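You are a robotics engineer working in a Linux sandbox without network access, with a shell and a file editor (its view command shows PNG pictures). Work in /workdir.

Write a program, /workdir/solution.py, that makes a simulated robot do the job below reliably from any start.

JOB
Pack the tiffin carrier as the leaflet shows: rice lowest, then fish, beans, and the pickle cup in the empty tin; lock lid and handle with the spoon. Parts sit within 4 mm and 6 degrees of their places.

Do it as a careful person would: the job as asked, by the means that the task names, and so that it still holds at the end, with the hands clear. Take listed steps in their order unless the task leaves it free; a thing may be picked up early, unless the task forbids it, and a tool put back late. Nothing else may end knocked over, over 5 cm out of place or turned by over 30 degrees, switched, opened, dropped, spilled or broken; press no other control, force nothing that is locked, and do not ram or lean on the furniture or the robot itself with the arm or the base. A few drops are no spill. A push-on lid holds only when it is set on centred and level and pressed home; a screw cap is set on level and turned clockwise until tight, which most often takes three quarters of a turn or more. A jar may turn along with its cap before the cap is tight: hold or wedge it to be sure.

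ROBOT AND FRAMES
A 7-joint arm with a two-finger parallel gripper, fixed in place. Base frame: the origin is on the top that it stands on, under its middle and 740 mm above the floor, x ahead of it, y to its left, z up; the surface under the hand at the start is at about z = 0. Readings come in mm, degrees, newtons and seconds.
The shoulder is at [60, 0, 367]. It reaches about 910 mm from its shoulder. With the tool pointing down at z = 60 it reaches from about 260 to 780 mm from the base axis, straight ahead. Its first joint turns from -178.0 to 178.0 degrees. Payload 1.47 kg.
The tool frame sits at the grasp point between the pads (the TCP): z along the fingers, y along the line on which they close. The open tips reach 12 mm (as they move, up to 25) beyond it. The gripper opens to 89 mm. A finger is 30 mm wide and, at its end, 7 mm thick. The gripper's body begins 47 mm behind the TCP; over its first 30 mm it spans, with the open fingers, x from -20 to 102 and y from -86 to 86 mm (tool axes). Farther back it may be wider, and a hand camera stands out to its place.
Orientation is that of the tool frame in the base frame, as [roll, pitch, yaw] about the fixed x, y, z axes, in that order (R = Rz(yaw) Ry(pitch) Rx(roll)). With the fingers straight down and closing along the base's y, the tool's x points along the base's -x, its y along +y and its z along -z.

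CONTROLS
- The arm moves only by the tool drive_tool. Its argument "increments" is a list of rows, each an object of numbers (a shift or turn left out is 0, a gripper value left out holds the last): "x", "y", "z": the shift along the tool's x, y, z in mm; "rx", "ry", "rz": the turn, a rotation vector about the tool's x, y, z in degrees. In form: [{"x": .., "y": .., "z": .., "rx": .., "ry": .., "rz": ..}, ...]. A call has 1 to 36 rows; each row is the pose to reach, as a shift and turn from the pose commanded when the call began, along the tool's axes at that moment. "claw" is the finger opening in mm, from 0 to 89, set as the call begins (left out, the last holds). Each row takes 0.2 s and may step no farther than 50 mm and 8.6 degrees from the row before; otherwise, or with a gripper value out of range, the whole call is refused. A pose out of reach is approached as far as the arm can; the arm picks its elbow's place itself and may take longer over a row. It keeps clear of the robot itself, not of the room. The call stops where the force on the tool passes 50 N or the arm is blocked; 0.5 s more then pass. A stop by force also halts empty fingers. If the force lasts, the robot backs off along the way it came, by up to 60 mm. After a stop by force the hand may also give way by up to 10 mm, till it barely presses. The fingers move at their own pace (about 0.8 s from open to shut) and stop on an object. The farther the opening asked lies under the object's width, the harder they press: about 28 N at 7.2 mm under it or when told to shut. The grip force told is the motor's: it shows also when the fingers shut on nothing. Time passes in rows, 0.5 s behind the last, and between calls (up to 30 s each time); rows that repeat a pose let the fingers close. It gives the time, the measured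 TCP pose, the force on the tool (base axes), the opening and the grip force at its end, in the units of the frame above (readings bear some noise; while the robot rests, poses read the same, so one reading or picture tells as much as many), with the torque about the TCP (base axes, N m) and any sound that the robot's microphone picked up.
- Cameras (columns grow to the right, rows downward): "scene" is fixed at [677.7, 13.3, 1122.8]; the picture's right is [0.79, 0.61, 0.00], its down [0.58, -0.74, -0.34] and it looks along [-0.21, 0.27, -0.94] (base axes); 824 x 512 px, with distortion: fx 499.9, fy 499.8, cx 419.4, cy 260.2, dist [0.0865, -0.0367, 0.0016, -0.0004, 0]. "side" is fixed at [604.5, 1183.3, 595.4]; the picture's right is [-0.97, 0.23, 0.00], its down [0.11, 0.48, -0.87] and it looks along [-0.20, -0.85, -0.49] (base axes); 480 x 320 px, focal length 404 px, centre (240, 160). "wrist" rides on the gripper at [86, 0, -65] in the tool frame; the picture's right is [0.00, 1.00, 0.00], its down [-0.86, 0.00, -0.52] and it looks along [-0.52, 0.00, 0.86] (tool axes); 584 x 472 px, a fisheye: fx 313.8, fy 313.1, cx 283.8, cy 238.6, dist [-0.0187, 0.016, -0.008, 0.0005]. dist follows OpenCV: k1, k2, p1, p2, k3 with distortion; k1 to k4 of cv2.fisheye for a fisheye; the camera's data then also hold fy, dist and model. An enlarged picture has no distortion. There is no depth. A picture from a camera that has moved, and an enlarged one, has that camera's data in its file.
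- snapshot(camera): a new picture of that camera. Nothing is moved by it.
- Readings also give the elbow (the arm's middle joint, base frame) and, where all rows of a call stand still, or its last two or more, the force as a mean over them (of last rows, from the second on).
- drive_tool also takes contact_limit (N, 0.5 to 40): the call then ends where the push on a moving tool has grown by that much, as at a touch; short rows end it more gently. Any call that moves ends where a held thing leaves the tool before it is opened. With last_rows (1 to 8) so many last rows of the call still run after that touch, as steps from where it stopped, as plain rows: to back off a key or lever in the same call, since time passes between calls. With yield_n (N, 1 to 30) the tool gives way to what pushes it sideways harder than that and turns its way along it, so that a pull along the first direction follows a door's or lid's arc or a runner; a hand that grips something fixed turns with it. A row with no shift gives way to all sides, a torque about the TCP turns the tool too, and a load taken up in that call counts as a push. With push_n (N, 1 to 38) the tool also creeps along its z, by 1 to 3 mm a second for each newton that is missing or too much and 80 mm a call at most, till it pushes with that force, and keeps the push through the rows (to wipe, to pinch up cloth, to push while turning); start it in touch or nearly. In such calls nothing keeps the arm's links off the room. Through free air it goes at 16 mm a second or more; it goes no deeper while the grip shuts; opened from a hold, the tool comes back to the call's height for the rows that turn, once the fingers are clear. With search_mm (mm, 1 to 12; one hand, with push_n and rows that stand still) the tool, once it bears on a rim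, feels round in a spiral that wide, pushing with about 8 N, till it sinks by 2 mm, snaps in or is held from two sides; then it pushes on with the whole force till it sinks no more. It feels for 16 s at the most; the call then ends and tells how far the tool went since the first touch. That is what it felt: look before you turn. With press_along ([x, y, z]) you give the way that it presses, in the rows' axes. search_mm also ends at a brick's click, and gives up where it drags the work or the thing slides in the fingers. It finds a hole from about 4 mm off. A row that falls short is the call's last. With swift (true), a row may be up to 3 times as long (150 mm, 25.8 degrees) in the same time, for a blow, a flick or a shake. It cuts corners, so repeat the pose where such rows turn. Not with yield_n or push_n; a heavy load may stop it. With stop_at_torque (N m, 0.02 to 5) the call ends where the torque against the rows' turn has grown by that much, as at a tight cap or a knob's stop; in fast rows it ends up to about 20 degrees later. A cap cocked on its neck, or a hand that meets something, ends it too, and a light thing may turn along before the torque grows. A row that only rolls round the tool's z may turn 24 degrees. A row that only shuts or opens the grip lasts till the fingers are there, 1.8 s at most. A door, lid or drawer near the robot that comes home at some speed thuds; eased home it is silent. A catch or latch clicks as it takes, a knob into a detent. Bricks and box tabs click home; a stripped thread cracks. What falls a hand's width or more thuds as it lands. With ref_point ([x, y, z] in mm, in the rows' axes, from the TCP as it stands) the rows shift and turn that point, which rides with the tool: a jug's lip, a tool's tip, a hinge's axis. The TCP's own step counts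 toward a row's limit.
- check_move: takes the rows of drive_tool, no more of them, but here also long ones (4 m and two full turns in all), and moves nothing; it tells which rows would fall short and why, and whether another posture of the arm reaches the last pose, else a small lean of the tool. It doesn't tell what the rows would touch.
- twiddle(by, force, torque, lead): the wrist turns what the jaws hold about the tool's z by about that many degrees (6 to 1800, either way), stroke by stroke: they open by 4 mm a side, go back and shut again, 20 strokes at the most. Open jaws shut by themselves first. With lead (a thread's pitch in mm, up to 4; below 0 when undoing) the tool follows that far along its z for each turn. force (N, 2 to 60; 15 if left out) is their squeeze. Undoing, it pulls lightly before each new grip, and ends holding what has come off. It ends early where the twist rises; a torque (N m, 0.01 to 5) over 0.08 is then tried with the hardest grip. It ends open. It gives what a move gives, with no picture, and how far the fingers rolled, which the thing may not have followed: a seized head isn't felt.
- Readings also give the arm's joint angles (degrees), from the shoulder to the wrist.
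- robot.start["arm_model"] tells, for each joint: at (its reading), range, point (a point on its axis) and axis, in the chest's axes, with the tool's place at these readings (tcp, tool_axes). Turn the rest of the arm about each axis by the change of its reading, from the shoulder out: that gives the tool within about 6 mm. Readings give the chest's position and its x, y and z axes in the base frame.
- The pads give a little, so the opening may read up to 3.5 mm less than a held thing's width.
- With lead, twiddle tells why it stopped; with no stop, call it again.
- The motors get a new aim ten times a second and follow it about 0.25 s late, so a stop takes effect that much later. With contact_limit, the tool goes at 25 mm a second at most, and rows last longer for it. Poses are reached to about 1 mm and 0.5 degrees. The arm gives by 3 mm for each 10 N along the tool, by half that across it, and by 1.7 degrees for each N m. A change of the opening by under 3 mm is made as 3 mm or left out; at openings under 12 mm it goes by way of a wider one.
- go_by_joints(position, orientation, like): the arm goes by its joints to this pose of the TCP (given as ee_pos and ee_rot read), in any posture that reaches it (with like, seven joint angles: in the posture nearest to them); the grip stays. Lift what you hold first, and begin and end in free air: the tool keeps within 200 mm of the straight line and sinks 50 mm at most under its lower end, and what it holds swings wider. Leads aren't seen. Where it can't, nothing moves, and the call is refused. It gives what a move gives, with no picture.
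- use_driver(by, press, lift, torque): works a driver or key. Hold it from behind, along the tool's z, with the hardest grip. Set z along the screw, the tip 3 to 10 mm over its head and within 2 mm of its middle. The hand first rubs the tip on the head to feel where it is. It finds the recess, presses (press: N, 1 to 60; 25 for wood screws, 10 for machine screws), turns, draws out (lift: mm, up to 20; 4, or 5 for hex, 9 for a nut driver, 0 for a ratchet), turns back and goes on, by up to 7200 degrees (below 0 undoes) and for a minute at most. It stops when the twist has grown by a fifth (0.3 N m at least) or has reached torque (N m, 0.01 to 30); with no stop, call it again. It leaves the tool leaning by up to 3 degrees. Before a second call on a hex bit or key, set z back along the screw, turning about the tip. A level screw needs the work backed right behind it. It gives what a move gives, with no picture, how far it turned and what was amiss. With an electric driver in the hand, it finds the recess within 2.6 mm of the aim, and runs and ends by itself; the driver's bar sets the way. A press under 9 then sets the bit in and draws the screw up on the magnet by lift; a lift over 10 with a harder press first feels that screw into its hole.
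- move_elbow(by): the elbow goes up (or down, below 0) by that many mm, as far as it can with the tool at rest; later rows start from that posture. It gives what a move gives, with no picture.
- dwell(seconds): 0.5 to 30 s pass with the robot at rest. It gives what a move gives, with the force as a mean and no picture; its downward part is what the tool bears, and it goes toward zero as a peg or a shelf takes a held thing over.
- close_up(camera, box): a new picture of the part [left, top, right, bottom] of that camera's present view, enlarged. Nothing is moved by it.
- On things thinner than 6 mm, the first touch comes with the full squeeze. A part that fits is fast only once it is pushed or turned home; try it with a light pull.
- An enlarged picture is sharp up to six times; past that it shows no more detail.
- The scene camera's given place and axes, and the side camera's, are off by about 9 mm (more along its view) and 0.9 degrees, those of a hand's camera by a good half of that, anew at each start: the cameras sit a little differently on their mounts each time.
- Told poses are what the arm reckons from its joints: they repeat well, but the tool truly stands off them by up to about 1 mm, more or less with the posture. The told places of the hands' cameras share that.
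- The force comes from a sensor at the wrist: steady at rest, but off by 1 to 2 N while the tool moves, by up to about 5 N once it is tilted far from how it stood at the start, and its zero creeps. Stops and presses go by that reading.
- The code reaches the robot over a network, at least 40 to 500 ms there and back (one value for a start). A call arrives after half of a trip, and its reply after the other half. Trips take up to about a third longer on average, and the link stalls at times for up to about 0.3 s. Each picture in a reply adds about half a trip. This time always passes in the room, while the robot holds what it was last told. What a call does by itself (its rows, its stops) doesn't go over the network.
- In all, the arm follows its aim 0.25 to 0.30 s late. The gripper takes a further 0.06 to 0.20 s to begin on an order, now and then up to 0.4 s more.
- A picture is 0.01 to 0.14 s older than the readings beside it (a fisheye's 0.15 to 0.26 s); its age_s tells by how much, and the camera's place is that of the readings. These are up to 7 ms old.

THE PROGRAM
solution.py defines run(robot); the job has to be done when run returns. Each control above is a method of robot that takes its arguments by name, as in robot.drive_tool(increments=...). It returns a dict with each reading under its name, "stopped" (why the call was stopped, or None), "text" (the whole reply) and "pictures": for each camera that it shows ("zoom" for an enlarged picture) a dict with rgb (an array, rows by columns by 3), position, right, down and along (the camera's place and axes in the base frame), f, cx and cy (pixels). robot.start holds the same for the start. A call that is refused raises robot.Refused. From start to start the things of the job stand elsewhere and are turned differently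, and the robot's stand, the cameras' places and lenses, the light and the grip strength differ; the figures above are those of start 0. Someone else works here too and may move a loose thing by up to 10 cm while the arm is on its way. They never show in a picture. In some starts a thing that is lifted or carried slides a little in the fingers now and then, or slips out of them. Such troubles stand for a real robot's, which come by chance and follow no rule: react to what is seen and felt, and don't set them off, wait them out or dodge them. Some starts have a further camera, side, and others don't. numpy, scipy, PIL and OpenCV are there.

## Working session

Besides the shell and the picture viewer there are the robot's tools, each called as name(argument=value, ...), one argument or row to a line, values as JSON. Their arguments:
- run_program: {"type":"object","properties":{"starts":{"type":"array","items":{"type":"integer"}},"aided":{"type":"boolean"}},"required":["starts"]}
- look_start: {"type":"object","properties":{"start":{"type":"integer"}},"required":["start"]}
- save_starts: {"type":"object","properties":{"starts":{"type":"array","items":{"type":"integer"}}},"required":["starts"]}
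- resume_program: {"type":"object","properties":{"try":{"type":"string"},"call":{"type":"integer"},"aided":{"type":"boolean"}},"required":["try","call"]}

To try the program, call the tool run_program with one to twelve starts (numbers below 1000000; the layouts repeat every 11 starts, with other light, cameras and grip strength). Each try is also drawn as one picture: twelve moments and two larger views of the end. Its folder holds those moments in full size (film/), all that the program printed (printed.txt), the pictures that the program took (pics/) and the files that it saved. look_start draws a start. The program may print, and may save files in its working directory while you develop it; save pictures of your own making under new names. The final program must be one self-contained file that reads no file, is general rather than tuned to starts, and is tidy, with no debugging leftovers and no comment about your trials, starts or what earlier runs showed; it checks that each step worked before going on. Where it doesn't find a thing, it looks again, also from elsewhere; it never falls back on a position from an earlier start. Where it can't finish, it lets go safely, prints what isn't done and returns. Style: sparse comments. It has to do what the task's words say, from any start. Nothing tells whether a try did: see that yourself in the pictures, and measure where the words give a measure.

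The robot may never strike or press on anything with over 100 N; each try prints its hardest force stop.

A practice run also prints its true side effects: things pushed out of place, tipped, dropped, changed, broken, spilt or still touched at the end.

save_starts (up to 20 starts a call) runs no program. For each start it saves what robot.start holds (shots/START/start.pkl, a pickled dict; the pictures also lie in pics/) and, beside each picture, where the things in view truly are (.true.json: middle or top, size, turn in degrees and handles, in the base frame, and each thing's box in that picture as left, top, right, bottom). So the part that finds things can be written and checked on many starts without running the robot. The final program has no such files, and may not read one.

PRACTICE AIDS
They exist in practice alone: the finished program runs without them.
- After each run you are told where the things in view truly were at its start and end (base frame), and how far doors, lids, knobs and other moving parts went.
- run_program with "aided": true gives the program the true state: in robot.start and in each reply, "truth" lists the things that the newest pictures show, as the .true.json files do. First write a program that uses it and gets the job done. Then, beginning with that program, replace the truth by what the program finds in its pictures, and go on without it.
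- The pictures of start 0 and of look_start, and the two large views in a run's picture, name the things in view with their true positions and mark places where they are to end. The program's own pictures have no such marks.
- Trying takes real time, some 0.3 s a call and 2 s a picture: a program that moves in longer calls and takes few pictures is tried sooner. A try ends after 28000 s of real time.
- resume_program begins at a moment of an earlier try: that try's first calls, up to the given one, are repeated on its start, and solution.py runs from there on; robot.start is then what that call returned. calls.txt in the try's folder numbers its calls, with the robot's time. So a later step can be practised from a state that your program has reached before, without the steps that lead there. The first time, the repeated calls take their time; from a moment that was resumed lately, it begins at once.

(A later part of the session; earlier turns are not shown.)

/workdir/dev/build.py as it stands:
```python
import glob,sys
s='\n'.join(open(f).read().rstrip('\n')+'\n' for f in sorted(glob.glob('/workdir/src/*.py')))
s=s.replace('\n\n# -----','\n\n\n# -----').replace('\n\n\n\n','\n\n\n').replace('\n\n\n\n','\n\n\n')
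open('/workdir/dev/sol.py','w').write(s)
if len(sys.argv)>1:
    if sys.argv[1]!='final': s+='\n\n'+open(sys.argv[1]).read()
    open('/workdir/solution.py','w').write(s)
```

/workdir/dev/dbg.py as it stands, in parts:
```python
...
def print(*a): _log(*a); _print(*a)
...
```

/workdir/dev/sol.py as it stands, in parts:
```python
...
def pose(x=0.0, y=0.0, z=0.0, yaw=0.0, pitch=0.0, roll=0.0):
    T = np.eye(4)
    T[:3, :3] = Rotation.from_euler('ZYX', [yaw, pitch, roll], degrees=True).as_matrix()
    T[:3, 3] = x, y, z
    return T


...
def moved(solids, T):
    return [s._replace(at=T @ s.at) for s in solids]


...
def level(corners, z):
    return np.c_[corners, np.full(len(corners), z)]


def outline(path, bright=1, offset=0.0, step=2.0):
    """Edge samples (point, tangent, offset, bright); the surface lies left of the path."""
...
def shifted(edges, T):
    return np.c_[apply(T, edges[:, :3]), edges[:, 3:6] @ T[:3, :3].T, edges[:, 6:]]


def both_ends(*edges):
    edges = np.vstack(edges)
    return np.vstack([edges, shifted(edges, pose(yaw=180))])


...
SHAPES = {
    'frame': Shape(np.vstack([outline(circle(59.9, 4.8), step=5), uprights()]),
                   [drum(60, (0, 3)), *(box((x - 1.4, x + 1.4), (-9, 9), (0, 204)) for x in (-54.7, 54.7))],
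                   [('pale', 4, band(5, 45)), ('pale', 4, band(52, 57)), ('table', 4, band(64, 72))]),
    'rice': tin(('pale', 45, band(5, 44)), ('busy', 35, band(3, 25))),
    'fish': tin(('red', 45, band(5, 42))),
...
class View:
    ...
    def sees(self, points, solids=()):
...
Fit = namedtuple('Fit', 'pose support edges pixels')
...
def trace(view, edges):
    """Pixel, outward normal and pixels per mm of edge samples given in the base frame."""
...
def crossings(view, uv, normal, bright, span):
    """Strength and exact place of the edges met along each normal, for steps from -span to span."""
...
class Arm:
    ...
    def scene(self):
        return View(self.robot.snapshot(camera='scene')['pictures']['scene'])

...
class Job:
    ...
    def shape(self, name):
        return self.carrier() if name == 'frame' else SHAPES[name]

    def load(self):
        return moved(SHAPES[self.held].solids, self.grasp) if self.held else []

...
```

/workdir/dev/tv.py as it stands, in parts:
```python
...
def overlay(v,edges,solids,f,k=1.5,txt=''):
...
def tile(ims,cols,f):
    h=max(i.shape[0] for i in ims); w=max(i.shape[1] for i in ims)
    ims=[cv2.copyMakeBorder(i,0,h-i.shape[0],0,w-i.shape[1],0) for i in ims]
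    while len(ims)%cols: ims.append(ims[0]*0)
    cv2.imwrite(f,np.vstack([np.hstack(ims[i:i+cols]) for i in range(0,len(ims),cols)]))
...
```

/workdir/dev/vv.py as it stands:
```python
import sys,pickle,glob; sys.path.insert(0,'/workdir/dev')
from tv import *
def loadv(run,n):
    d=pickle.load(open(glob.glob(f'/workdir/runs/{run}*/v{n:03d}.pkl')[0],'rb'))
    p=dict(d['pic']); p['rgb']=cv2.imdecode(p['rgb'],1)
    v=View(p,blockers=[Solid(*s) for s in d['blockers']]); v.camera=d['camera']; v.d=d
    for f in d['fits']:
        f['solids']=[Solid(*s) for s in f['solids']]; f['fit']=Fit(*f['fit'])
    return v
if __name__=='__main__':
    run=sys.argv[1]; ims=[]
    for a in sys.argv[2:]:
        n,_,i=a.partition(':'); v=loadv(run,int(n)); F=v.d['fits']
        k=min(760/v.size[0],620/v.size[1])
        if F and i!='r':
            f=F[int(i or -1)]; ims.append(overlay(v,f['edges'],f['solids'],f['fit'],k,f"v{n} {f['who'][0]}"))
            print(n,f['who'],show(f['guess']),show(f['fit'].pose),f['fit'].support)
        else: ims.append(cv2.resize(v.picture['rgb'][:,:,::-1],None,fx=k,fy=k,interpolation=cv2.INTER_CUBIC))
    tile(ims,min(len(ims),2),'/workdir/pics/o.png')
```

View /workdir/start0/pics/000_scene.png

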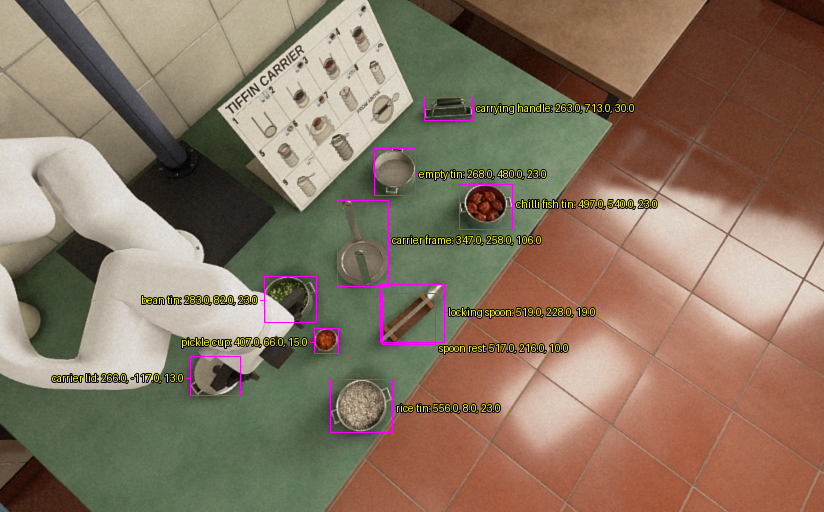

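```bash
cd /workdir; ls runs/013_start2 | grep -v pkl; cat runs/013_start2/log.txt 2>/dev/null | tail -50 | cut -c1-260 || true; tail -50 runs/013_start2/printed.txt | cut -c1-260
```

```text
calls.txt
film
film.png
pics
printed.txt
solution.py
[234 494]    move_elbow [ 49. -24. -24. 142. -11.  61. -24.]
[235 494] measure frame v76 0.60 [423.8 133.9  -0.3 116.2] ([423.0, 133.0], 0.0, -64.0, 0)
[236 494] grasp lid v77 d=3.6 off [ 0.5  0.2 -0.9  0.5  0.4  2.4] at [384.3 136.9 266.8 113.6  -0.4   0.1] ([384.0, 136.0], 265.0, 113.0, 1) F [-0.1  0.1 -1. ] w 17.6
[240 500] grasp lid v78 d=0.2 off [ 0.6  0.1 -0.8  0.5  0.3  2.5] at [423.4 134.2 222.1 116.1   0.2   0.1] ([423.0, 134.0], 221.0, 116.0, 1) F [-0.3  0.  -0.9] w 17.6
[244 510]   ! drive_tool stopped in row 8: the force on the tool changed by as much as was asked; the commanded pose now lies on the row's line, as far along as the tool got [] [424.2, 133.9, 202.4] F [-0.2, -0.2, 0.4] w 17.6 q [ 50.  -4. -29. 144.  -4.  40. -
[244 510] let go lid [  0.   -1.  164.2   0.1   0.1  -0.2] F [-0.2 -0.2  0.4] q [ 50.  -4. -29. 144.  -4.  40. -35.]
[248 519] measure frame v79 0.68 [423.6 134.    0.4 116.2] ([423.0, 133.0], 0.0, -64.0, 0)
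[249 519] seat v80 [ 0.2 -0.9 -0.   0.3 -0.1 -0.5]
[251 524] search v81 fisheye handle 0.91
[252 524] measure handle v82 0.69 [661.1 400.5   0.3  54.9] ([661.0, 400.0], 0.0, 55.0, 0)
[252 524] take handle polar [ 33.6 719.1  65.6  21.3 -14.    0. ]
[255 530] measure handle v83 0.66 [661.8 400.    0.1  55.2] ([661.0, 400.0], 0.0, 55.0, 0)
[261 541]   ! drive_tool stopped in row 6: the held thing left the tool; the commanded pose is now the measured one [] [659.9, 396.2, 85.5] F [0.0, -0.1, -0.3] w 11.5 q [ 23.  60.  13.  71.  -9.  37. -20.]
[261 541]   x check_grasp the handle slipped out
Trouble: the handle slipped out.
[264 546] search v84 fisheye handle 0.92
[265 546] measure handle v85 0.65 [660.5 398.1   0.2  55.5] ([660.0, 397.0], 0.0, 55.0, 0)
[265 546] take handle polar [ 33.4 717.3  65.6  22.  -14.    0. ]
[268 552] measure handle v86 0.67 [661.  398.1   0.1  55.8] ([660.0, 397.0], 0.0, 55.0, 0)
[274 562] grasp handle v87 d=2.0 off [ 0.4  0.1 -1.6 -0.4 -0.1 -0.2] at [661.1 398.2  21.8  55.9   0.   -0. ] ([660.0, 398.0], 20.0, 56.0, 0) F [-0.1  0.  -1.2] w 16.8
[276 571] measure frame v88 0.68 [424.3 133.7  -0.  116.3] ([423.0, 133.0], 0.0, -64.0, 0)
[277 571] grasp handle v89 d=3.0 off [ 0.4  1.  -1.9 -2.1 -0.5 -0.1] at [476.5 178.7 267.9 -64.   -0.   -1.7] ([477.0, 180.0], 263.0, -64.0, 5) F [ 0.1  0.1 -1.3] w 16.8
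[281 577] grasp handle v90 d=4.2 off [ 1.2  0.9  0.7 -2.1 -2.1  0.1] at [424.5 133.8 219.1 -63.7   1.7   0.3] ([424.0, 134.0], 218.0, -63.0, 3) F [ 0.2 -0.1 -1.1] w 16.8
[285 582] grasp handle v91 d=0.8 off [ 1.5  0.8  1.2 -2.  -2.4  0.2] at [424.9 134.1 221.7 -63.8   0.2   0.3] ([424.0, 135.0], 218.0, -63.0, 4) F [ 0.2 -0.1 -1.3] w 16.8
[291 593]   ! drive_tool stopped in row 8: the force on the tool changed by as much as was asked; the commanded pose now lies on the row's line, as far along as the tool got [] [422.7, 138.5, 244.6] F [1.8, 0.4, -2.2] w 16.8 q [ 63. -11. -34. 142. -31.  50. 11
[291 593] let go handle [  -0.2   -0.1  178.3 -179.9   -0.1    0.2] F [ 1.8  0.4 -2.2] q [ 63. -11. -34. 142. -31.  50. 113.]
[295 600] measure frame v92 0.75 [423.7 133.9  -0.2 116.1] ([423.0, 133.0], 0.0, -64.0, 0)
[296 600] seat v93 [-1.4  0.3  0.1  0.  -0.1  1.3]
[298 608]    move_elbow [ 103.  -14. -114.  130.    1.   40.  -72.]
[299 608] search v94 fisheye spoon 0.93
[300 608] measure spoon v95 0.94 [558.3  -8.9  14.2  38.4] ([558.0, -8.0], 15.0, 38.0, 0)
[300 608] take spoon polar [  3.9 559.2  34.7  34.5  15.    0. ]
[303 618]    move_elbow [ 174.  -50. -163.   87.  -24.   60.  -17.]
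[304 618] measure spoon v96 0.95 [558.3  -9.5  14.1  38.4] ([558.0, -8.0], 15.0, 38.0, 0)
[311 630] grasp spoon v97 d=0.8 off [ 0.1  0.3  0.6  0.  -0.1 -0.2] at [557.9  -9.6  33.5  38.6   0.    0.1] ([558.0, -8.0], 35.0, 39.0, 0) F [-0.2 -0.3 -0.3] w 29.5
[313 639] measure frame v98 0.56 [424.  133.6  -0.3 116.2] ([423.0, 133.0], 0.0, -64.0, 0)
[314 639] grasp spoon v99 d=1.0 off [-0.8 -0.   0.4  0.3  0.2 -0.2] at [445.4 251.9 265.1 -63.8  -0.1   0.1] ([446.0, 250.0], 265.0, -64.0, 0) F [-0.2 -0.3 -0.5] w 29.5
[319 649] grasp spoon v100 d=1.1 off [-1.1  0.2  1.1  0.4  0.3 -0.3] at [498.5 -17.8 187.5 -63.5  -0.    0.4] ([499.0, -20.0], 187.0, -64.0, 1) F [-0.2 -0.3 -0.6] w 29.5
[323 653] grasp spoon v101 d=0.5 off [-1.6  0.1  1.   0.4  0.4 -0.4] at [498.9 -18.2 188.  -63.6  -0.2   0.5] ([500.0, -20.0], 187.0, -64.0, 1) F [-0.2 -0.5 -0.2] w 29.5
[330 662] window v102 [423.  133.1  -0.3 116.2] polar [-10.7 481.4 207.8 -53.2  15.4  -0.7]
[335 668] grasp spoon v103 d=2.8 off [-1.4 -0.   0.7  0.5  1.4 -0.3] at [491.5  -5.4 186.3 -64.1  -0.9   0.3] ([492.0, -7.0], 185.0, -64.0, 1) F [ 0.1 -0.2 -0.2] w 29.5
[339 672] grasp spoon v104 d=1.1 off [-1.1 -0.1  0.8  0.3  1.7 -0.4] at [491.7  -4.3 185.6 -64.1  -0.3  -0.1] ([492.0, -6.0], 185.0, -64.0, 1) F [-0.2 -0.1 -0.3] w 29.5
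[343 676] grasp spoon v105 d=0.8 off [-1.2 -0.   0.6  0.3  2.  -0.3] at [492.4  -5.  187.  -64.1  -0.7  -0.1] ([493.0, -6.0], 186.0, -64.0, 1) F [-0.2 -0.2 -0.1] w 29.5
[352 696] grasp spoon v106 d=2.1 off [-1.4 -0.1  0.6  0.3  2.7 -0.3] at [443.7  90.4 186.  -63.6  -0.7  -0.4] ([444.0, 89.0], 185.0, -64.0, 1) F [ 0.  -0.1  0. ] w 29.5
[356 700] grasp spoon v107 d=0.7 off [-1.3 -0.1  0.6  0.3  3.  -0.3] at [444.9  90.1 187.3 -64.1  -0.2   0.1] ([446.0, 89.0], 187.0, -64.0, 0) F [-0.2 -0.1 -0.2] w 29.5
[362 712] let go spoon [ -14.4    0.9  186.9 -179.9    0.2   -0.1] F [0.2 0.  0. ] q [ 126.   -8. -126.  133.   13.   52.   56.]
[366 722] measure frame v108 0.75 [423.7 133.7   0.1 116.3] ([423.0, 133.0], 0.0, -64.0, 0)
[367 722] seat v109 [ 0.4 -1.2 -0.   0.   0.2  0. ]
The carrier is packed and locked.
[367 722] real time 704
```

```bash
cd /workdir; tail -45 runs/013_start3/printed.txt | cut -c1-260; cat dev/lay.py | head -40; cat dev/tv.py
```

```text
[221 494] measure handle v67 0.68 [552.9 408.2  -0.   98.8] ([553.0, 407.0], 0.0, -81.0, 0)
[228 506] grasp handle v68 d=1.3 off [ 0.   0.  -0.  -0.4 -0.4 -0.7] at [553.4 408.4  20.2  99.7   0.3  -0.6] ([553.0, 408.0], 20.0, -81.0, 0) F [ 0.  -0.4 -1. ] w 16.8
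[230 515] measure frame v69 0.60 [432.8 104.2   0.1  40.4] ([432.0, 105.0], 0.0, 40.0, 0)
[231 515] grasp handle v70 d=1.9 off [ 0.3 -0.1  0.7  0.1 -0.8  0.4] at [460.8  38.5 265.7  39.5   0.2   0.5] ([461.0, 38.0], 266.0, -140.0, 1) F [ 0.2 -0.2 -0.9] w 16.8
[235 523] grasp handle v71 d=1.5 off [-0.1  0.1  0.9 -0.4 -0.5 -0.2] at [433.3 104.2 221.9  41.3  -0.7  -0.8] ([432.0, 104.0], 222.0, -139.0, 1) F [ 0.  -0.6 -1.1] w 16.8
[239 528] grasp handle v72 d=0.6 off [ 0.   0.1  1.  -0.3 -0.3 -0.3] at [433.  103.8 221.5  40.8  -0.1   0.2] ([432.0, 103.0], 222.0, -139.0, 1) F [-0.2 -0.5 -0.8] w 16.8
[245 541]   ! drive_tool stopped in row 10: the force on the tool changed by as much as was asked; the commanded pose now lies on the row's line, as far along as the tool got [] [433.3, 104.0, 243.0] F [-0.6, -0.5, 0.3] w 16.8 q [  5.  -9.  11. 142.   3.  47. 
[245 541] let go handle [  0.5  -0.2 176.   -0.2  -0.1   0.2] F [-0.6 -0.5  0.3] q [  5.  -9.  11. 142.   3.  47. -27.]
[249 549] measure frame v73 0.72 [432.6 104.5   0.1  40.6] ([432.0, 105.0], 0.0, 40.0, 0)
[250 549] seat v74 [-0.4 -0.5  0.1  0.1 -0.1 -0.5]
[252 554] search v75 fisheye spoon 0.94
[253 554] measure spoon v76 0.95 [616.8   7.3  14.7  43.4] ([617.0, 8.0], 15.0, 43.0, 0)
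[253 554] take spoon polar [  5.6 614.9  35.2  37.8  15.    0. ]
[256 564] measure spoon v77 0.93 [616.6   7.2  14.5  43.4] ([617.0, 8.0], 15.0, 43.0, 0)
[263 577] grasp spoon v78 d=3.6 off [-2.   0.6  2.6  0.3 -0.6  0.7] at [615.1   5.5  32.9  43.    0.5  -0. ] ([617.0, 8.0], 35.0, 43.0, 0) F [-0.1 -0.4 -0.6] w 29.6
[265 585] measure frame v79 0.69 [432.6 104.9  -0.4  40.5] ([432.0, 105.0], 0.0, 40.0, 0)
[266 585] grasp spoon v80 d=2.5 off [-3.3  0.4  4.3  0.4 -1.5  0.7] at [310.7  92.2 265.7  40.3   1.    0.3] ([315.0, 96.0], 266.0, 40.0, 1) F [ 0.1 -0.5 -0.4] w 29.6
[271 596] grasp spoon v81 d=16.8 off [-1.9  1.5  8.  -0.5 -8.3  2.8] at [560.9 214.9 192.9  38.7   6.7  -1.5] ([566.0, 219.0], 185.0, 41.0, 2) F [-0.1 -1.1 -0.5] w 29.6
[275 602] grasp spoon v82 d=4.3 off [-2.8  1.5  7.7 -0.4 -7.4  4.1] at [560.2 216.4 187.   39.5  -0.7  -0.1] ([567.0, 220.0], 169.0, 42.0, 9) F [-0.3 -0.6 -0.5] w 29.6
[279 607] grasp spoon v83 d=6.6 off [-0.5  0.3  6.   1.8 -6.2  5. ] at [561.7 219.1 187.7  39.7  -0.8   2.2] ([569.0, 218.0], 170.0, 44.0, 9) F [-0.1 -0.8 -0.4] w 29.6
[286 617] window v84 [432.9 104.6  -0.3  40.5] polar [ 25.4 621.  213.3  20.5   9.   -0.7]
[291 623] grasp spoon v85 d=23.0 off [-3.8  0.3  3.8  0.6  1.1  0.6] at [554.3 200.  180.5  45.3  -7.   -0.1] ([557.0, 203.0], 170.0, 45.0, 8) F [-0.3 -0.6 -0.9] w 29.6
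[295 629] grasp spoon v86 d=1.5 off [-3.8  0.4  3.9  0.5  1.5  0.8] at [550.  204.3 186.4  40.2  -0.4  -0.1] ([554.0, 208.0], 187.0, 40.0, 1) F [-0.5 -0.6 -0.6] w 29.6
[299 634] grasp spoon v87 d=17.2 off [-2.7  1.   6.4  0.2 -5.   2.6] at [547.9 204.2 192.6  38.6   6.1  -0.5] ([554.0, 208.0], 187.0, 40.0, 1) F [-0.4 -0.7 -0.6] w 29.6
[303 642]   ! drive_tool stopped in row 9: the force on the tool changed by as much as was asked; the commanded pose now lies on the row's line, as far along as the tool got [] [604.0, 252.2, 214.6] F [0.0, -0.5, -0.6] w 29.6 q [ 16.  40.  13.  78. -11.  73. -
[306 651] measure frame v88 0.62 [433.1 103.9  -0.2  39.9] ([432.0, 105.0], 0.0, 40.0, 0)
[307 651] grasp spoon v89 d=19.8 off [-2.4  0.2  2.9  0.3  2.6  0.7] at [388.3 -31.8 287.6  42.1  -7.6   0.7] ([390.0, -30.0], 276.0, 42.0, 8) F [ 0.1 -0.5 -0.6] w 29.6
[312 664] grasp spoon v90 d=17.3 off [-1.3  1.1  5.6 -0.1 -4.1  2.5] at [561.7 213.3 192.8  38.    6.4  -1. ] ([566.0, 216.0], 186.0, 40.0, 1) F [-0.3 -0.5 -0.7] w 29.6
[316 669]   x check_grasp the spoon is not seen in the fingers
Trouble: the spoon is not seen in the fingers.
[317 675]   ** MOVED spoon rest ([608.0, -1.0], 0.0, 43.0, 0) -> ([596.0, -23.0], 0.0, 55.0, 0)
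[318 675] grasp spoon v92 d=21.8 off [-6.5 -0.2  3.8  0.3  4.2  0.6] at [617.3   6.8  24.7  45.   -8.7   1. ] ([621.0, 11.0], 13.0, 45.0, 9) F [ 0.  -0.5 -0.6] w 29.6
[322 684] let go spoon [  79.1 -192.2   13.2    3.5   -0.3   -0.2] F [-0.1 -0.7 -0.9] q [  5.  68.   8.  59. -20.  71. -25.]
[326 693] search v93 fisheye spoon 0.77
[327 693] measure spoon v94 0.70 [616.8   8.   10.   42.3] ([621.0, 13.0], -4.0, 42.0, 14)
[327 693] take spoon polar [  5.5 615.9  30.5  36.8  15.    0. ]
[330 702] measure spoon v95 0.56 [615.5   7.4  15.2  41.7] ([621.0, 13.0], -4.0, 42.0, 14)
Trouble: the fingers missed the spoon.
[339 722] search v96 fisheye spoon 0.85
[340 722] measure spoon v97 0.70 [617.9   7.5  10.   45.6] ([622.0, 13.0], -4.0, 46.0, 14)
[340 722] take spoon polar [  5.8 614.2  30.5  39.8  15.    0. ]
[343 732] measure spoon v98 0.57 [617.    7.5  14.1  44.9] ([622.0, 13.0], -4.0, 46.0, 14)
Trouble: the fingers missed the spoon.
Not done (the fingers missed the spoon): spoon
[350 747] real time 682
import pickle,json,numpy as np,glob
def truth(s):
    out={}
    for f in glob.glob(f'/workdir/shots/{s}/pics/*.true.json'):
        t=json.load(open(f)); t=t if isinstance(t,list) else t.get('things',t)
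        for x in t: out[x['name']]=x
    return out
SH={'carrier frame':'frame','rice tin':'rice','chilli fish tin':'fish','bean tin':'beans','empty tin':'empty','pickle cup':'cup','carrier lid':'lid','carrying handle':'handle','locking spoon':'spoon','leaflet':'leaflet','spoon rest':'rest'}
def layout(k):
    out={}
    for s in range(k%11,51,11):
        for n,x in truth(s).items():
            if n in SH: out[SH[n]]=np.array(x['centre'][:2]+[x['yaw']],float)
    return out
if __name__=='__main__':
    w=lambda a:(a+180)%360-180
    for k in range(11):
        L=layout(k); o=[]
        for n in 'frame rice fish beans empty cup lid handle spoon leaflet'.split():
            if n not in L: o.append(n+' ?'); continue
            x,y,a=L[n]; az=np.degrees(np.arctan2(y,x-60)); o.append('%s %d/%d/%d'%(n[:3],np.hypot(x-60,y),az,w(a-az)))
        print(k,' | '.join(o))
    P=[pickle.load(open(f'shots/{s}/start.pkl','rb')) for s in range(51)]
    p=np.array([d['ee_pos'] for d in P]); print(p.min(0),p.max(0)); print(np.hypot(p[:,0]-60,p[:,1]).min(),np.hypot(p[:,0]-60,p[:,1]).max())
    q=np.array([d['joint angles'] for d in P]); print(q.min(0),q.max(0)); print({tuple(np.round(np.abs(d['ee_rot']))) for d in P})
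    print(sum('side' in d['pictures'] for d in P))
    c=np.array([d['pictures']['scene']['position'] for d in P]); print(c.min(0),c.max(0))
    c=np.array([d['pictures']['scene']['along'] for d in P]); print(c.min(0),c.max(0))
    print(np.array([[d['pictures']['wrist'][k] for k in('f','cx','cy')] for d in P]).std(0), {d['pictures']['wrist']['rgb'].shape for d in P},{d['pictures']['scene']['rgb'].shape for d in P},{d['pictures']['scene'].get('model') for d in P},{d['pictures']['wrist'].get('model') for d in P})
    print(np.array([d['pictures']['wrist']['f'] for d in P]))
    from scipy.spatial.transform import Rotation as Rot
    c=np.array([Rot.from_euler('xyz',d['ee_rot'],degrees=True).as_matrix().T@(np.array(d['pictures']['wrist']['position'])-d['ee_pos']) for d in P]); print(c.min(0),c.max(0))
    c=np.array([Rot.from_euler('xyz',d['ee_rot'],degrees=True).as_matrix().T@(np.array(d['pictures']['wrist']['along'])) for d in P]); print(c.min(0),c.max(0))
import sys,pickle,time; sys.path.insert(0,'/workdir/dev')
from sol import *; from lay import layout,SH
np.set_printoptions(precision=2,suppress=True,linewidth=170)
def load(f,he=None):
    d=pickle.load(open(f,'rb')); v=View(d['pic']); T=pose(*d['p']); T[:3,:3]=d['R']; v.tool=T; v.d=d
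    if he is not None:
        Rt=d['R']; v.camera=v.told.copy(); v.camera[:3,3]+=Rt@he[:3]; v.camera[:3,:3]=Rt@Rotation.from_rotvec(he[3:6],degrees=True).as_matrix()@Rt.T@v.told[:3,:3]
    return v
def overlay(v,edges,solids,f,k=1.5,txt=''):
    im=cv2.resize(v.picture['rgb'][:,:,::-1],None,fx=k,fy=k,interpolation=cv2.INTER_CUBIC)
    e=shifted(edges,f.pose); e=e[v.sees(e[:,:3],moved(solids,f.pose))]
    if len(e):
        uv,n,s=trace(v,e)
        for p in uv: cv2.circle(im,tuple(np.round(((p+.5)*k-.5)*16).astype(int)),10,(0,0,255),-1,cv2.LINE_AA,4)
    if len(f.edges):
        for p in trace(v,shifted(f.edges,f.pose))[0]: cv2.circle(im,tuple(np.round(((p+.5)*k-.5)*16).astype(int)),10,(255,255,0),-1,cv2.LINE_AA,4)
    cv2.putText(im,txt+' %.2f'%f.support,(4,18),0,.6,(0,255,255),2)
    return im
def tile(ims,cols,f):
    h=max(i.shape[0] for i in ims); w=max(i.shape[1] for i in ims)
    ims=[cv2.copyMakeBorder(i,0,h-i.shape[0],0,w-i.shape[1],0) for i in ims]
    while len(ims)%cols: ims.append(ims[0]*0)
    cv2.imwrite(f,np.vstack([np.hstack(ims[i:i+cols]) for i in range(0,len(ims),cols)]))
def show(T): return np.r_[T[:3,3],Rotation.from_matrix(T[:3,:3]).as_euler('ZYX',degrees=True)]
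```

```bash
cd /workdir; python3 dev/build.py; cd dev; python3 vv.py 013_start2 95:r 96:r 109:r; cp ../pics/o.png ../pics/o1.png; python3 vv.py 013_start3 94:r 95:r 91:r 92:r; grep -n "spoon" ../runs/013_start1/printed.txt | cut -c1-200 | tail -32;  grep -n "spoon" ../runs/013_start0/printed.txt | cut -c1-200 | tail -14
```

```text
1:[4 8] search v2 fisheye frame 0.68 rice 0.69 fish 0.74 beans 0.87 empty 0.65 cup 0.93 lid 0.25 handle 0.92 spoon 0.91 leaflet 0.04
2:[4 8] search v3 radial frame 0.76 rice 0.61 fish 0.73 beans 0.26 empty 0.71 cup 0.94 lid 0.79 handle 0.87 spoon 0.93 leaflet 0.58
3:[4 8] survey {'frame': ([442.0, -16.0], 0), 'cup': ([314.0, -300.0], 0), 'spoon': ([562.0, -96.0], 52), 'handle': ([674.0, 308.0], 0), 'beans': ([262.0, -116.0], 0), 'lid': ([142.0, -316.0], 0), 'fi
130:[313 621] search v95 fisheye spoon 0.92
131:[314 621] measure spoon v96 0.93 [555.9 -99.9  14.8  52.6] ([557.0, -99.0], 15.0, 53.0, 0)
132:[314 621] take spoon polar [ -4.2 543.5  35.3  56.8  15.    0. ]
133:[317 632] measure spoon v97 0.87 [556.  -99.6  14.5  52.6] ([557.0, -99.0], 15.0, 53.0, 0)
134:[324 644] grasp spoon v98 d=2.0 off [-0.9 -0.   1.3  0.1  0.1 -0.4] at [ 555.2 -100.4   33.6   53.1    0.    -0. ] ([556.0, -99.0], 35.0, 53.0, 0) F [ 0.6  0.5 -0.4] w 29.5
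136:[327 652]   x check_grasp the spoon is not seen in the fingers
137:Trouble: the spoon is not seen in the fingers.
138:[329 661] grasp spoon v101 d=2.8 off [-0.9 -0.2  1.6  0.1  0.9 -0.4] at [555.5 -99.2  32.9  52.4  -1.    0.2] ([557.0, -98.0], 32.0, 52.0, 1) F [ 0.7  0.3 -0.3] w 29.5
139:[333 670] let go spoon [-138.4  -15.6   13.8  -85.9   -0.1   -0. ] F [0.6 0.4 0.4] q [ 12.  48. -13.  98.  -4.  44. -48.]
140:[337 679] search v102 fisheye spoon 0.92
141:[338 679] measure spoon v103 0.93 [556.  -98.3  14.6  52.4] ([557.0, -97.0], 15.0, 52.0, 0)
142:[338 679] take spoon polar [ -4.  543.7  35.2  56.4  15.    0. ]
143:[341 689] measure spoon v104 0.88 [556.1 -97.8  14.6  52.4] ([557.0, -97.0], 15.0, 52.0, 0)
144:[348 701] grasp spoon v105 d=1.9 off [-0.7 -0.1  1.1 -0.1 -0.3 -0.5] at [555.6 -98.7  33.   52.6   0.1   0. ] ([557.0, -97.0], 34.0, 53.0, 0) F [ 1.   0.7 -0.2] w 29.5
146:[351 709]   x check_grasp the spoon is not seen in the fingers
147:Trouble: the spoon is not seen in the fingers.
148:[353 718] grasp spoon v108 d=11.9 off [-1.4 -0.1  0.9 -0.2  3.9 -0.6] at [557.5 -97.   30.4  52.4  -4.5  -0.4] ([558.0, -96.0], 24.0, 52.0, 5) F [ 0.8  0.7 -0.2] w 29.5
149:[357 726] let go spoon [-137.7  -16.5   14.3  -86.7   -0.    -0.3] F [1.2 0.7 0. ] q [ 14.  50. -15.  95.  -4.  48. -46.]
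150:[361 735] search v109 fisheye spoon 0.92
151:[362 735] measure spoon v110 0.93 [556.3 -97.3  14.8  52.1] ([557.0, -96.0], 15.0, 52.0, 0)
152:[362 735] take spoon polar [ -3.9 544.3  35.3  56.   15.    0. ]
153:[365 745] measure spoon v111 0.89 [556.1 -97.   14.5  52.1] ([557.0, -96.0], 15.0, 52.0, 0)
154:[372 757] grasp spoon v112 d=1.1 off [-0.7  0.   0.8  0.1 -0.1 -0. ] at [555.9 -97.8  33.8  52.3   0.1   0. ] ([557.0, -97.0], 35.0, 52.0, 0) F [ 1.   0.6 -0.5] w 29.5
156:[375 765]   x check_grasp the spoon is not seen in the fingers
157:Trouble: the spoon is not seen in the fingers.
158:[377 774] grasp spoon v115 d=2.2 off [-0.7 -0.   0.6  0.2  0.7  0. ] at [556.9 -97.1  34.2  51.9  -0.5  -0.1] ([558.0, -96.0], 34.0, 52.0, 1) F [ 1.   0.6 -0.7] w 29.5
159:[381 782] let go spoon [-137.6  -17.1   14.   -86.9   -0.     0.3] F [ 0.9  0.4 -0.4] q [ 11.  49. -13.  98.  -3.  45. -48.]
160:Not done (the spoon is not seen in the fingers): spoon
120:[289 589] take spoon polar [ 32.5 561.1  34.5  47.3  15.    0. ]
122:[293 600] measure spoon v92 0.94 [519.7 226.7  13.9  79.7] ([519.0, 228.0], 15.0, 80.0, 0)
123:[300 611] grasp spoon v93 d=4.2 off [-2.2  0.6  3.2  0.1 -0.7  0. ] at [519.  222.9  32.   79.4   0.8   0.3] ([519.0, 227.0], 35.0, 79.0, 0) F [-0.6 -0.7 -1. ] w 29.6
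128:[306 627] search v94 fisheye spoon 0.77
129:[307 627] measure spoon v95 0.89 [485.3 177.    2.4  58.9] ([484.0, 176.0], -5.0, 59.0, 4)
130:[307 627] take spoon polar [ 27.5 523.8  22.9  31.4  15.    0. ]
132:[311 639] measure spoon v96 0.61 [482.3 173.2  -0.4  59.4] ([484.0, 176.0], -5.0, 59.0, 4)
134:Trouble: the fingers met something at the spoon.
135:[318 654] search v97 fisheye spoon 0.76
136:[319 654] measure spoon v98 0.80 [484.2 174.5   8.1  59.2] ([484.0, 176.0], -5.0, 59.0, 4)
137:[319 654] take spoon polar [ 27.4 521.6  28.6  31.8  15.    0. ]
138:[322 663] measure spoon v99 0.57 [481.8 170.4   1.5  59.3] ([484.0, 176.0], -5.0, 59.0, 4)
140:Trouble: the fingers met something at the spoon.
141:Not done (the fingers met something at the spoon): spoon
```

View /workdir/pics/o1.png

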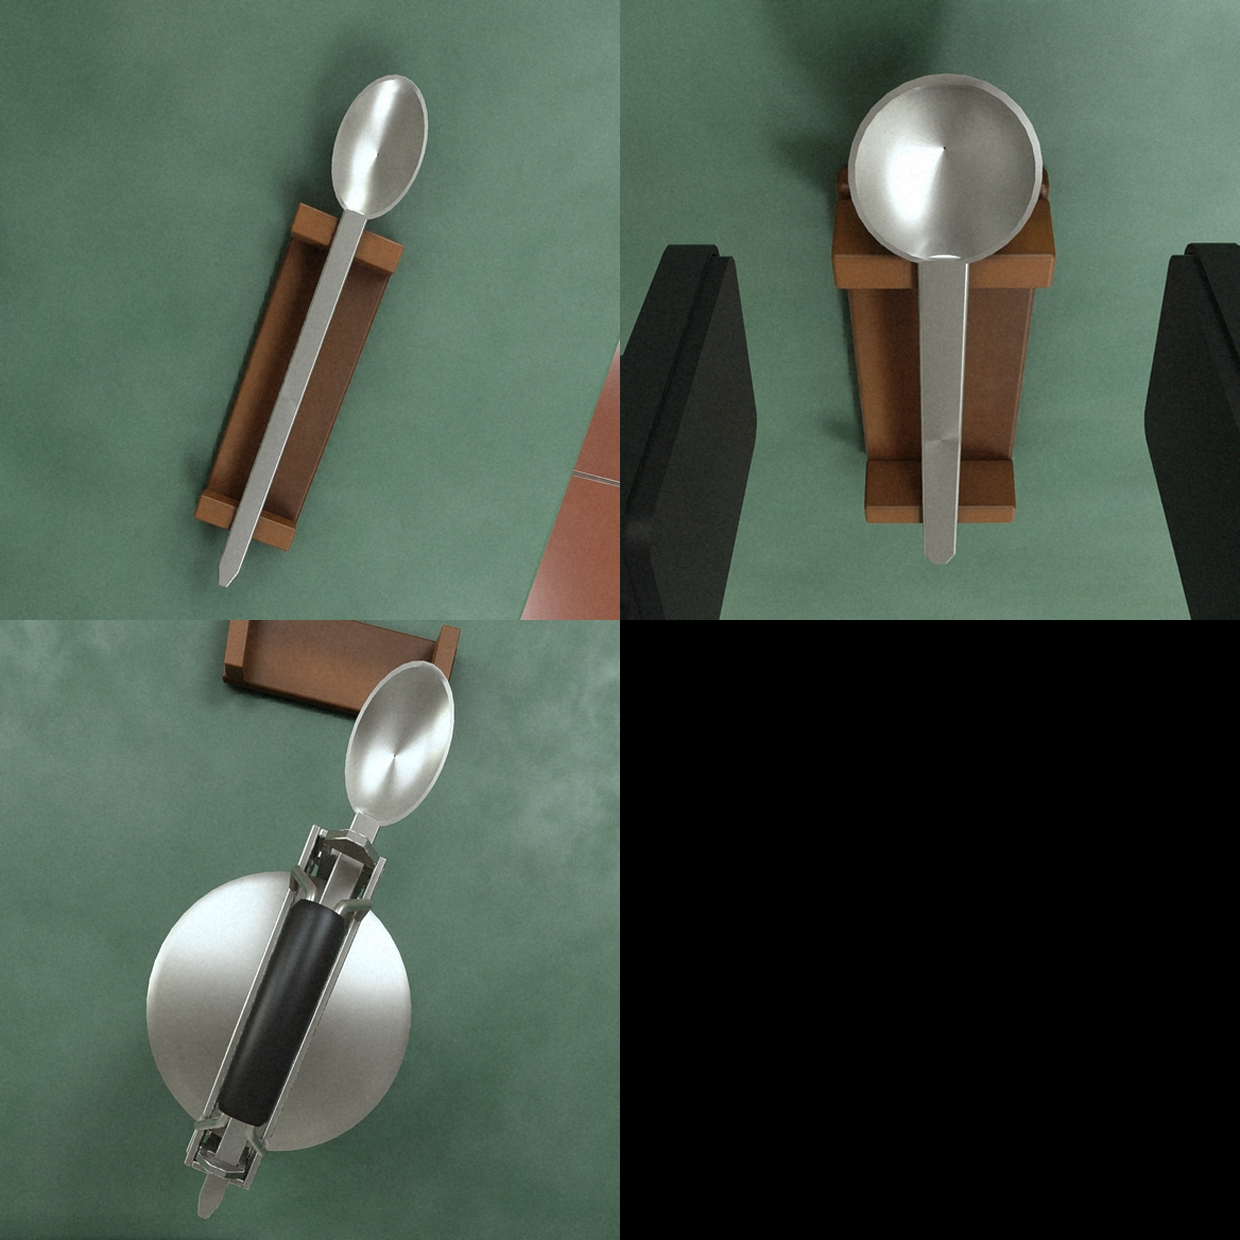

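```bash
cd /workdir/dev; cat > t_rest.py <<'E'
from vv import *
def rest_edges(p):
    x0,x1,w,z,zp,wp=p
    blk=outline(level([(x0,-w),(x1,-w),(x1,w),(x0,w),(x0,-w)],z),0)
    return both_ends(blk,outline([(-x0,-wp,zp),(x0,-wp,zp)],0,step=4))
vs=[loadv('013_start2',95),loadv('013_start2',96),loadv('013_start3',76),loadv('013_start3',77),loadv('013_start1',96),loadv('013_start1',97)]
sp=[v.d['fits'][-1]['fit'].pose for v in vs]
def score(p,ret=False):
    R=[]
    for v,T in zip(vs,sp):
        g=T@pose(x=-12); g[2,3]=0
        v.blockers=v.blockers[:9]+moved(SHAPES['spoon'].solids,T)
        e=rest_edges(p); e=shifted(e,g@pose(p0,0)); e=e[v.sees(e[:,:3])]
        uv,n,s=trace(v,e); st,pl=crossings(v,uv,n,e[:,7],8)
        R.append((st*np.exp(-.5*(pl/np.median(s)/sig)**2)).max(1).mean())
    return np.mean(R)
from scipy.optimize import minimize
x=np.array([45,55,17,19,4,17,0.])
for sig in (1.5,.7,.4):
    def f(x):
        global p0; p0=x[6]; return -score(x[:6])
    r=minimize(f,x,method='Powell',options=dict(maxfev=250,xtol=.1)); x=r.x; print(sig,x,r.fun)
ims=[]
for v,T in list(zip(vs,sp))[:2]:
    g=T@pose(x=-12+x[6]); g[2,3]=0
    ims.append(overlay(v,rest_edges(x[:6]),[],Fit(g,0,np.zeros((0,8)),None),620/v.size[1]))
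tile(ims,2,'/workdir/pics/o.png')
E
python3 t_rest.py; python3 - <<'E'
import json,glob
for f in sorted(glob.glob('/workdir/shots/0/pics/*scene.true.json')):
    t=json.load(open(f)); t=t if isinstance(t,list) else t.get('things',t)
    for x in t:
        if 'spoon' in x['name'] or 'handle' in x['name']: print(x)
E
```

```text
1.5 [49.84 59.88 19.83 18.8  82.79 15.2   0.69] -0.9155920541549839
0.7 [49.89 59.91 19.84 18.77 82.17 15.3   0.68] -0.8565344367737331
0.4 [49.97 59.92 19.84 18.78 81.49 15.26  0.69] -0.7613395538118711
{'name': 'carrying handle', 'centre': [263.0, 713.0, 30.0], 'size': [123.0, 30.0, 61.0], 'yaw': 42.0, 'tilt': 0, 'foot_top_z': [0.0, 61.0], 'box': [424, 97, 472, 120]}
{'name': 'locking spoon', 'centre': [519.0, 228.0, 19.0], 'size': [188.0, 30.0, 8.0], 'yaw': 80.0, 'tilt': 0, 'foot_top_z': [15.0, 23.0], 'box': [380, 284, 444, 342]}
{'name': 'spoon rest', 'centre': [517.0, 216.0, 10.0], 'size': [125.0, 40.0, 20.0], 'yaw': 80.0, 'tilt': 0, 'foot_top_z': [0.0, 20.0], 'box': [382, 293, 435, 344]}
```

View /workdir/pics/o.png

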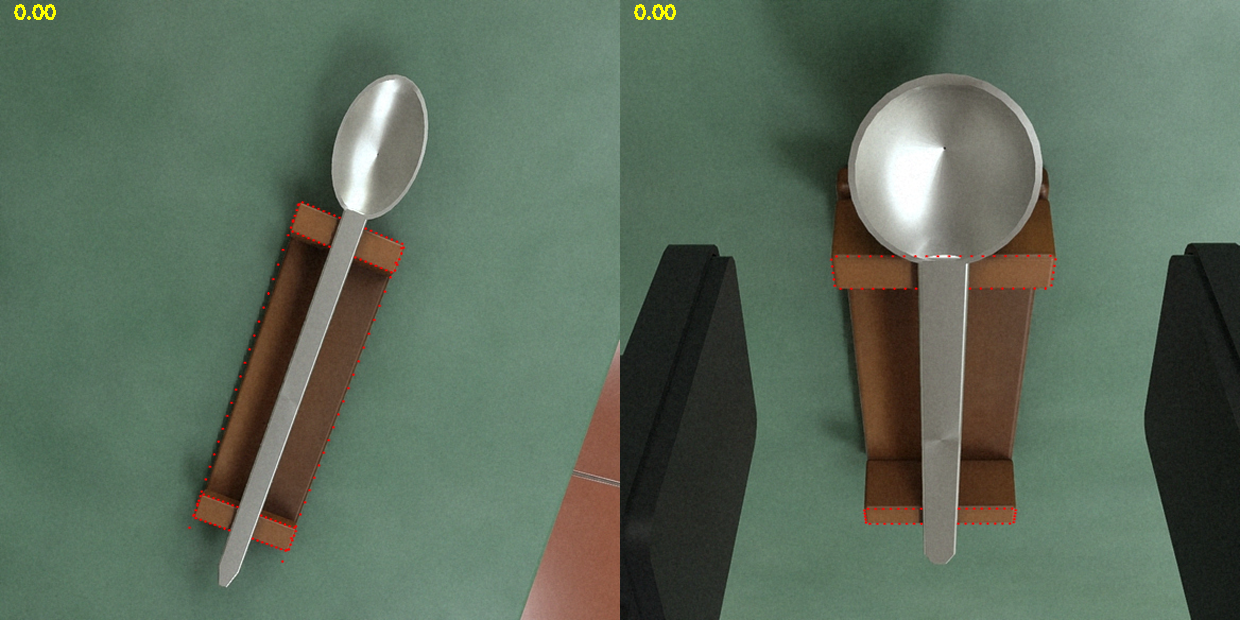

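```bash
cd /workdir; ls -t pics | head -80 | tr '\n' ' '; echo; for r in runs/00*; do echo $r $(ls $r/pics | wc -l) $(ls $r | grep -v pkl | tr '\n' ' '); done; grep -l -i leaf dev/*.py
```

```text
o.png o1.png b.png a.png c.png m2.png m1.png m0.png 
runs/002_start1 6 pics
runs/003_start3 24 calls.txt empty.png film film.png frame.png handle.png leaf.png leaf2.png leaf3.png lid.png pics printed.txt side.png solution.py spoon.png
runs/004_start3 40 calls.txt cup.png cup_0.png f1.png f1_0.png f1_1.png f2.png f2_0.png f2_1.png f3.png f3_0.png film film.png lid.png lid_0.png pics printed.txt rice.png rice_0.png shut.png shut_scene.png shut_side.png solution.py
runs/005_start3 66 calls.txt cup0.png cup1.png emp0.png film film.png fish1.png fr1.png fr2.png fr3.png fr4.png fr5.png fr6.png han2.png lid0.png lid1.png lid2.png pics printed.txt rice0.png rice1.png rice2.png rice3.png rice4.png rice5.png rice6.png side0.png side1.png side2.png solution.py spoon0.png spoon1.png spoon2.png spoon3.png spoon4.png spoon5.png
runs/006_start10 160 c_1.png c_3.png c_6.png c_7.png calls.txt film film.png h_0.png h_1.png h_2.png h_3.png h_6.png h_7.png h_8.png l_1.png l_3.png l_6.png l_7.png pics printed.txt s_0.png s_1.png s_2.png s_3.png solution.py t0_0.png t0_1.png t0_2.png t0_3.png t0_4.png t0_5.png t0_6.png t0_7.png t1_0.png t1_1.png t1_2.png t1_3.png t1_4.png t1_5.png t1_6.png t1_7.png t2_0.png t2_1.png t2_2.png t2_3.png t2_4.png t2_5.png t2_6.png t2_7.png t3_0.png t3_1.png t3_2.png t3_3.png t3_4.png t3_5.png t3_6.png t3_7.png
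runs/007_start3 24 back0.png back0s.png calls.txt film film.png han0.png han1.png han2.png han3.png leaf0.png leaf1.png leaf2.png pics printed.txt solution.py
runs/008_start4 76 calls.txt d0.png d1.png d2.png d3.png d4.png film film.png pics printed.txt s_0.png s_1.png s_2.png s_3.png s_4.png s_5.png s_6.png s_7.png s_8.png s_9.png s_a.png s_b.png solution.py
dev/col.py
dev/dbg.py
dev/ex4.py
dev/lay.py
dev/r3.py
dev/sol.py
dev/t_coarse.py
dev/t_l4.py
```

```bash
cd /workdir; python3 - <<'E'
import cv2,numpy as np
ims=[cv2.imread(f'runs/{f}.png') for f in ('003_start3/leaf','007_start3/leaf0','007_start3/leaf1','007_start3/leaf2')]
print([i.shape for i in ims])
ims=[cv2.resize(i,None,fx=min(760/i.shape[1],600/i.shape[0]),fy=min(760/i.shape[1],600/i.shape[0]),interpolation=cv2.INTER_AREA) for i in ims]
ims=[cv2.copyMakeBorder(i,0,600-i.shape[0],0,760-i.shape[1],0) for i in ims]
cv2.imwrite('pics/a.png',np.vstack([np.hstack(ims[:2]),np.hstack(ims[2:])]))
E
```

```text
[(511, 824, 3), (584, 584, 3), (584, 584, 3), (584, 584, 3)]
```

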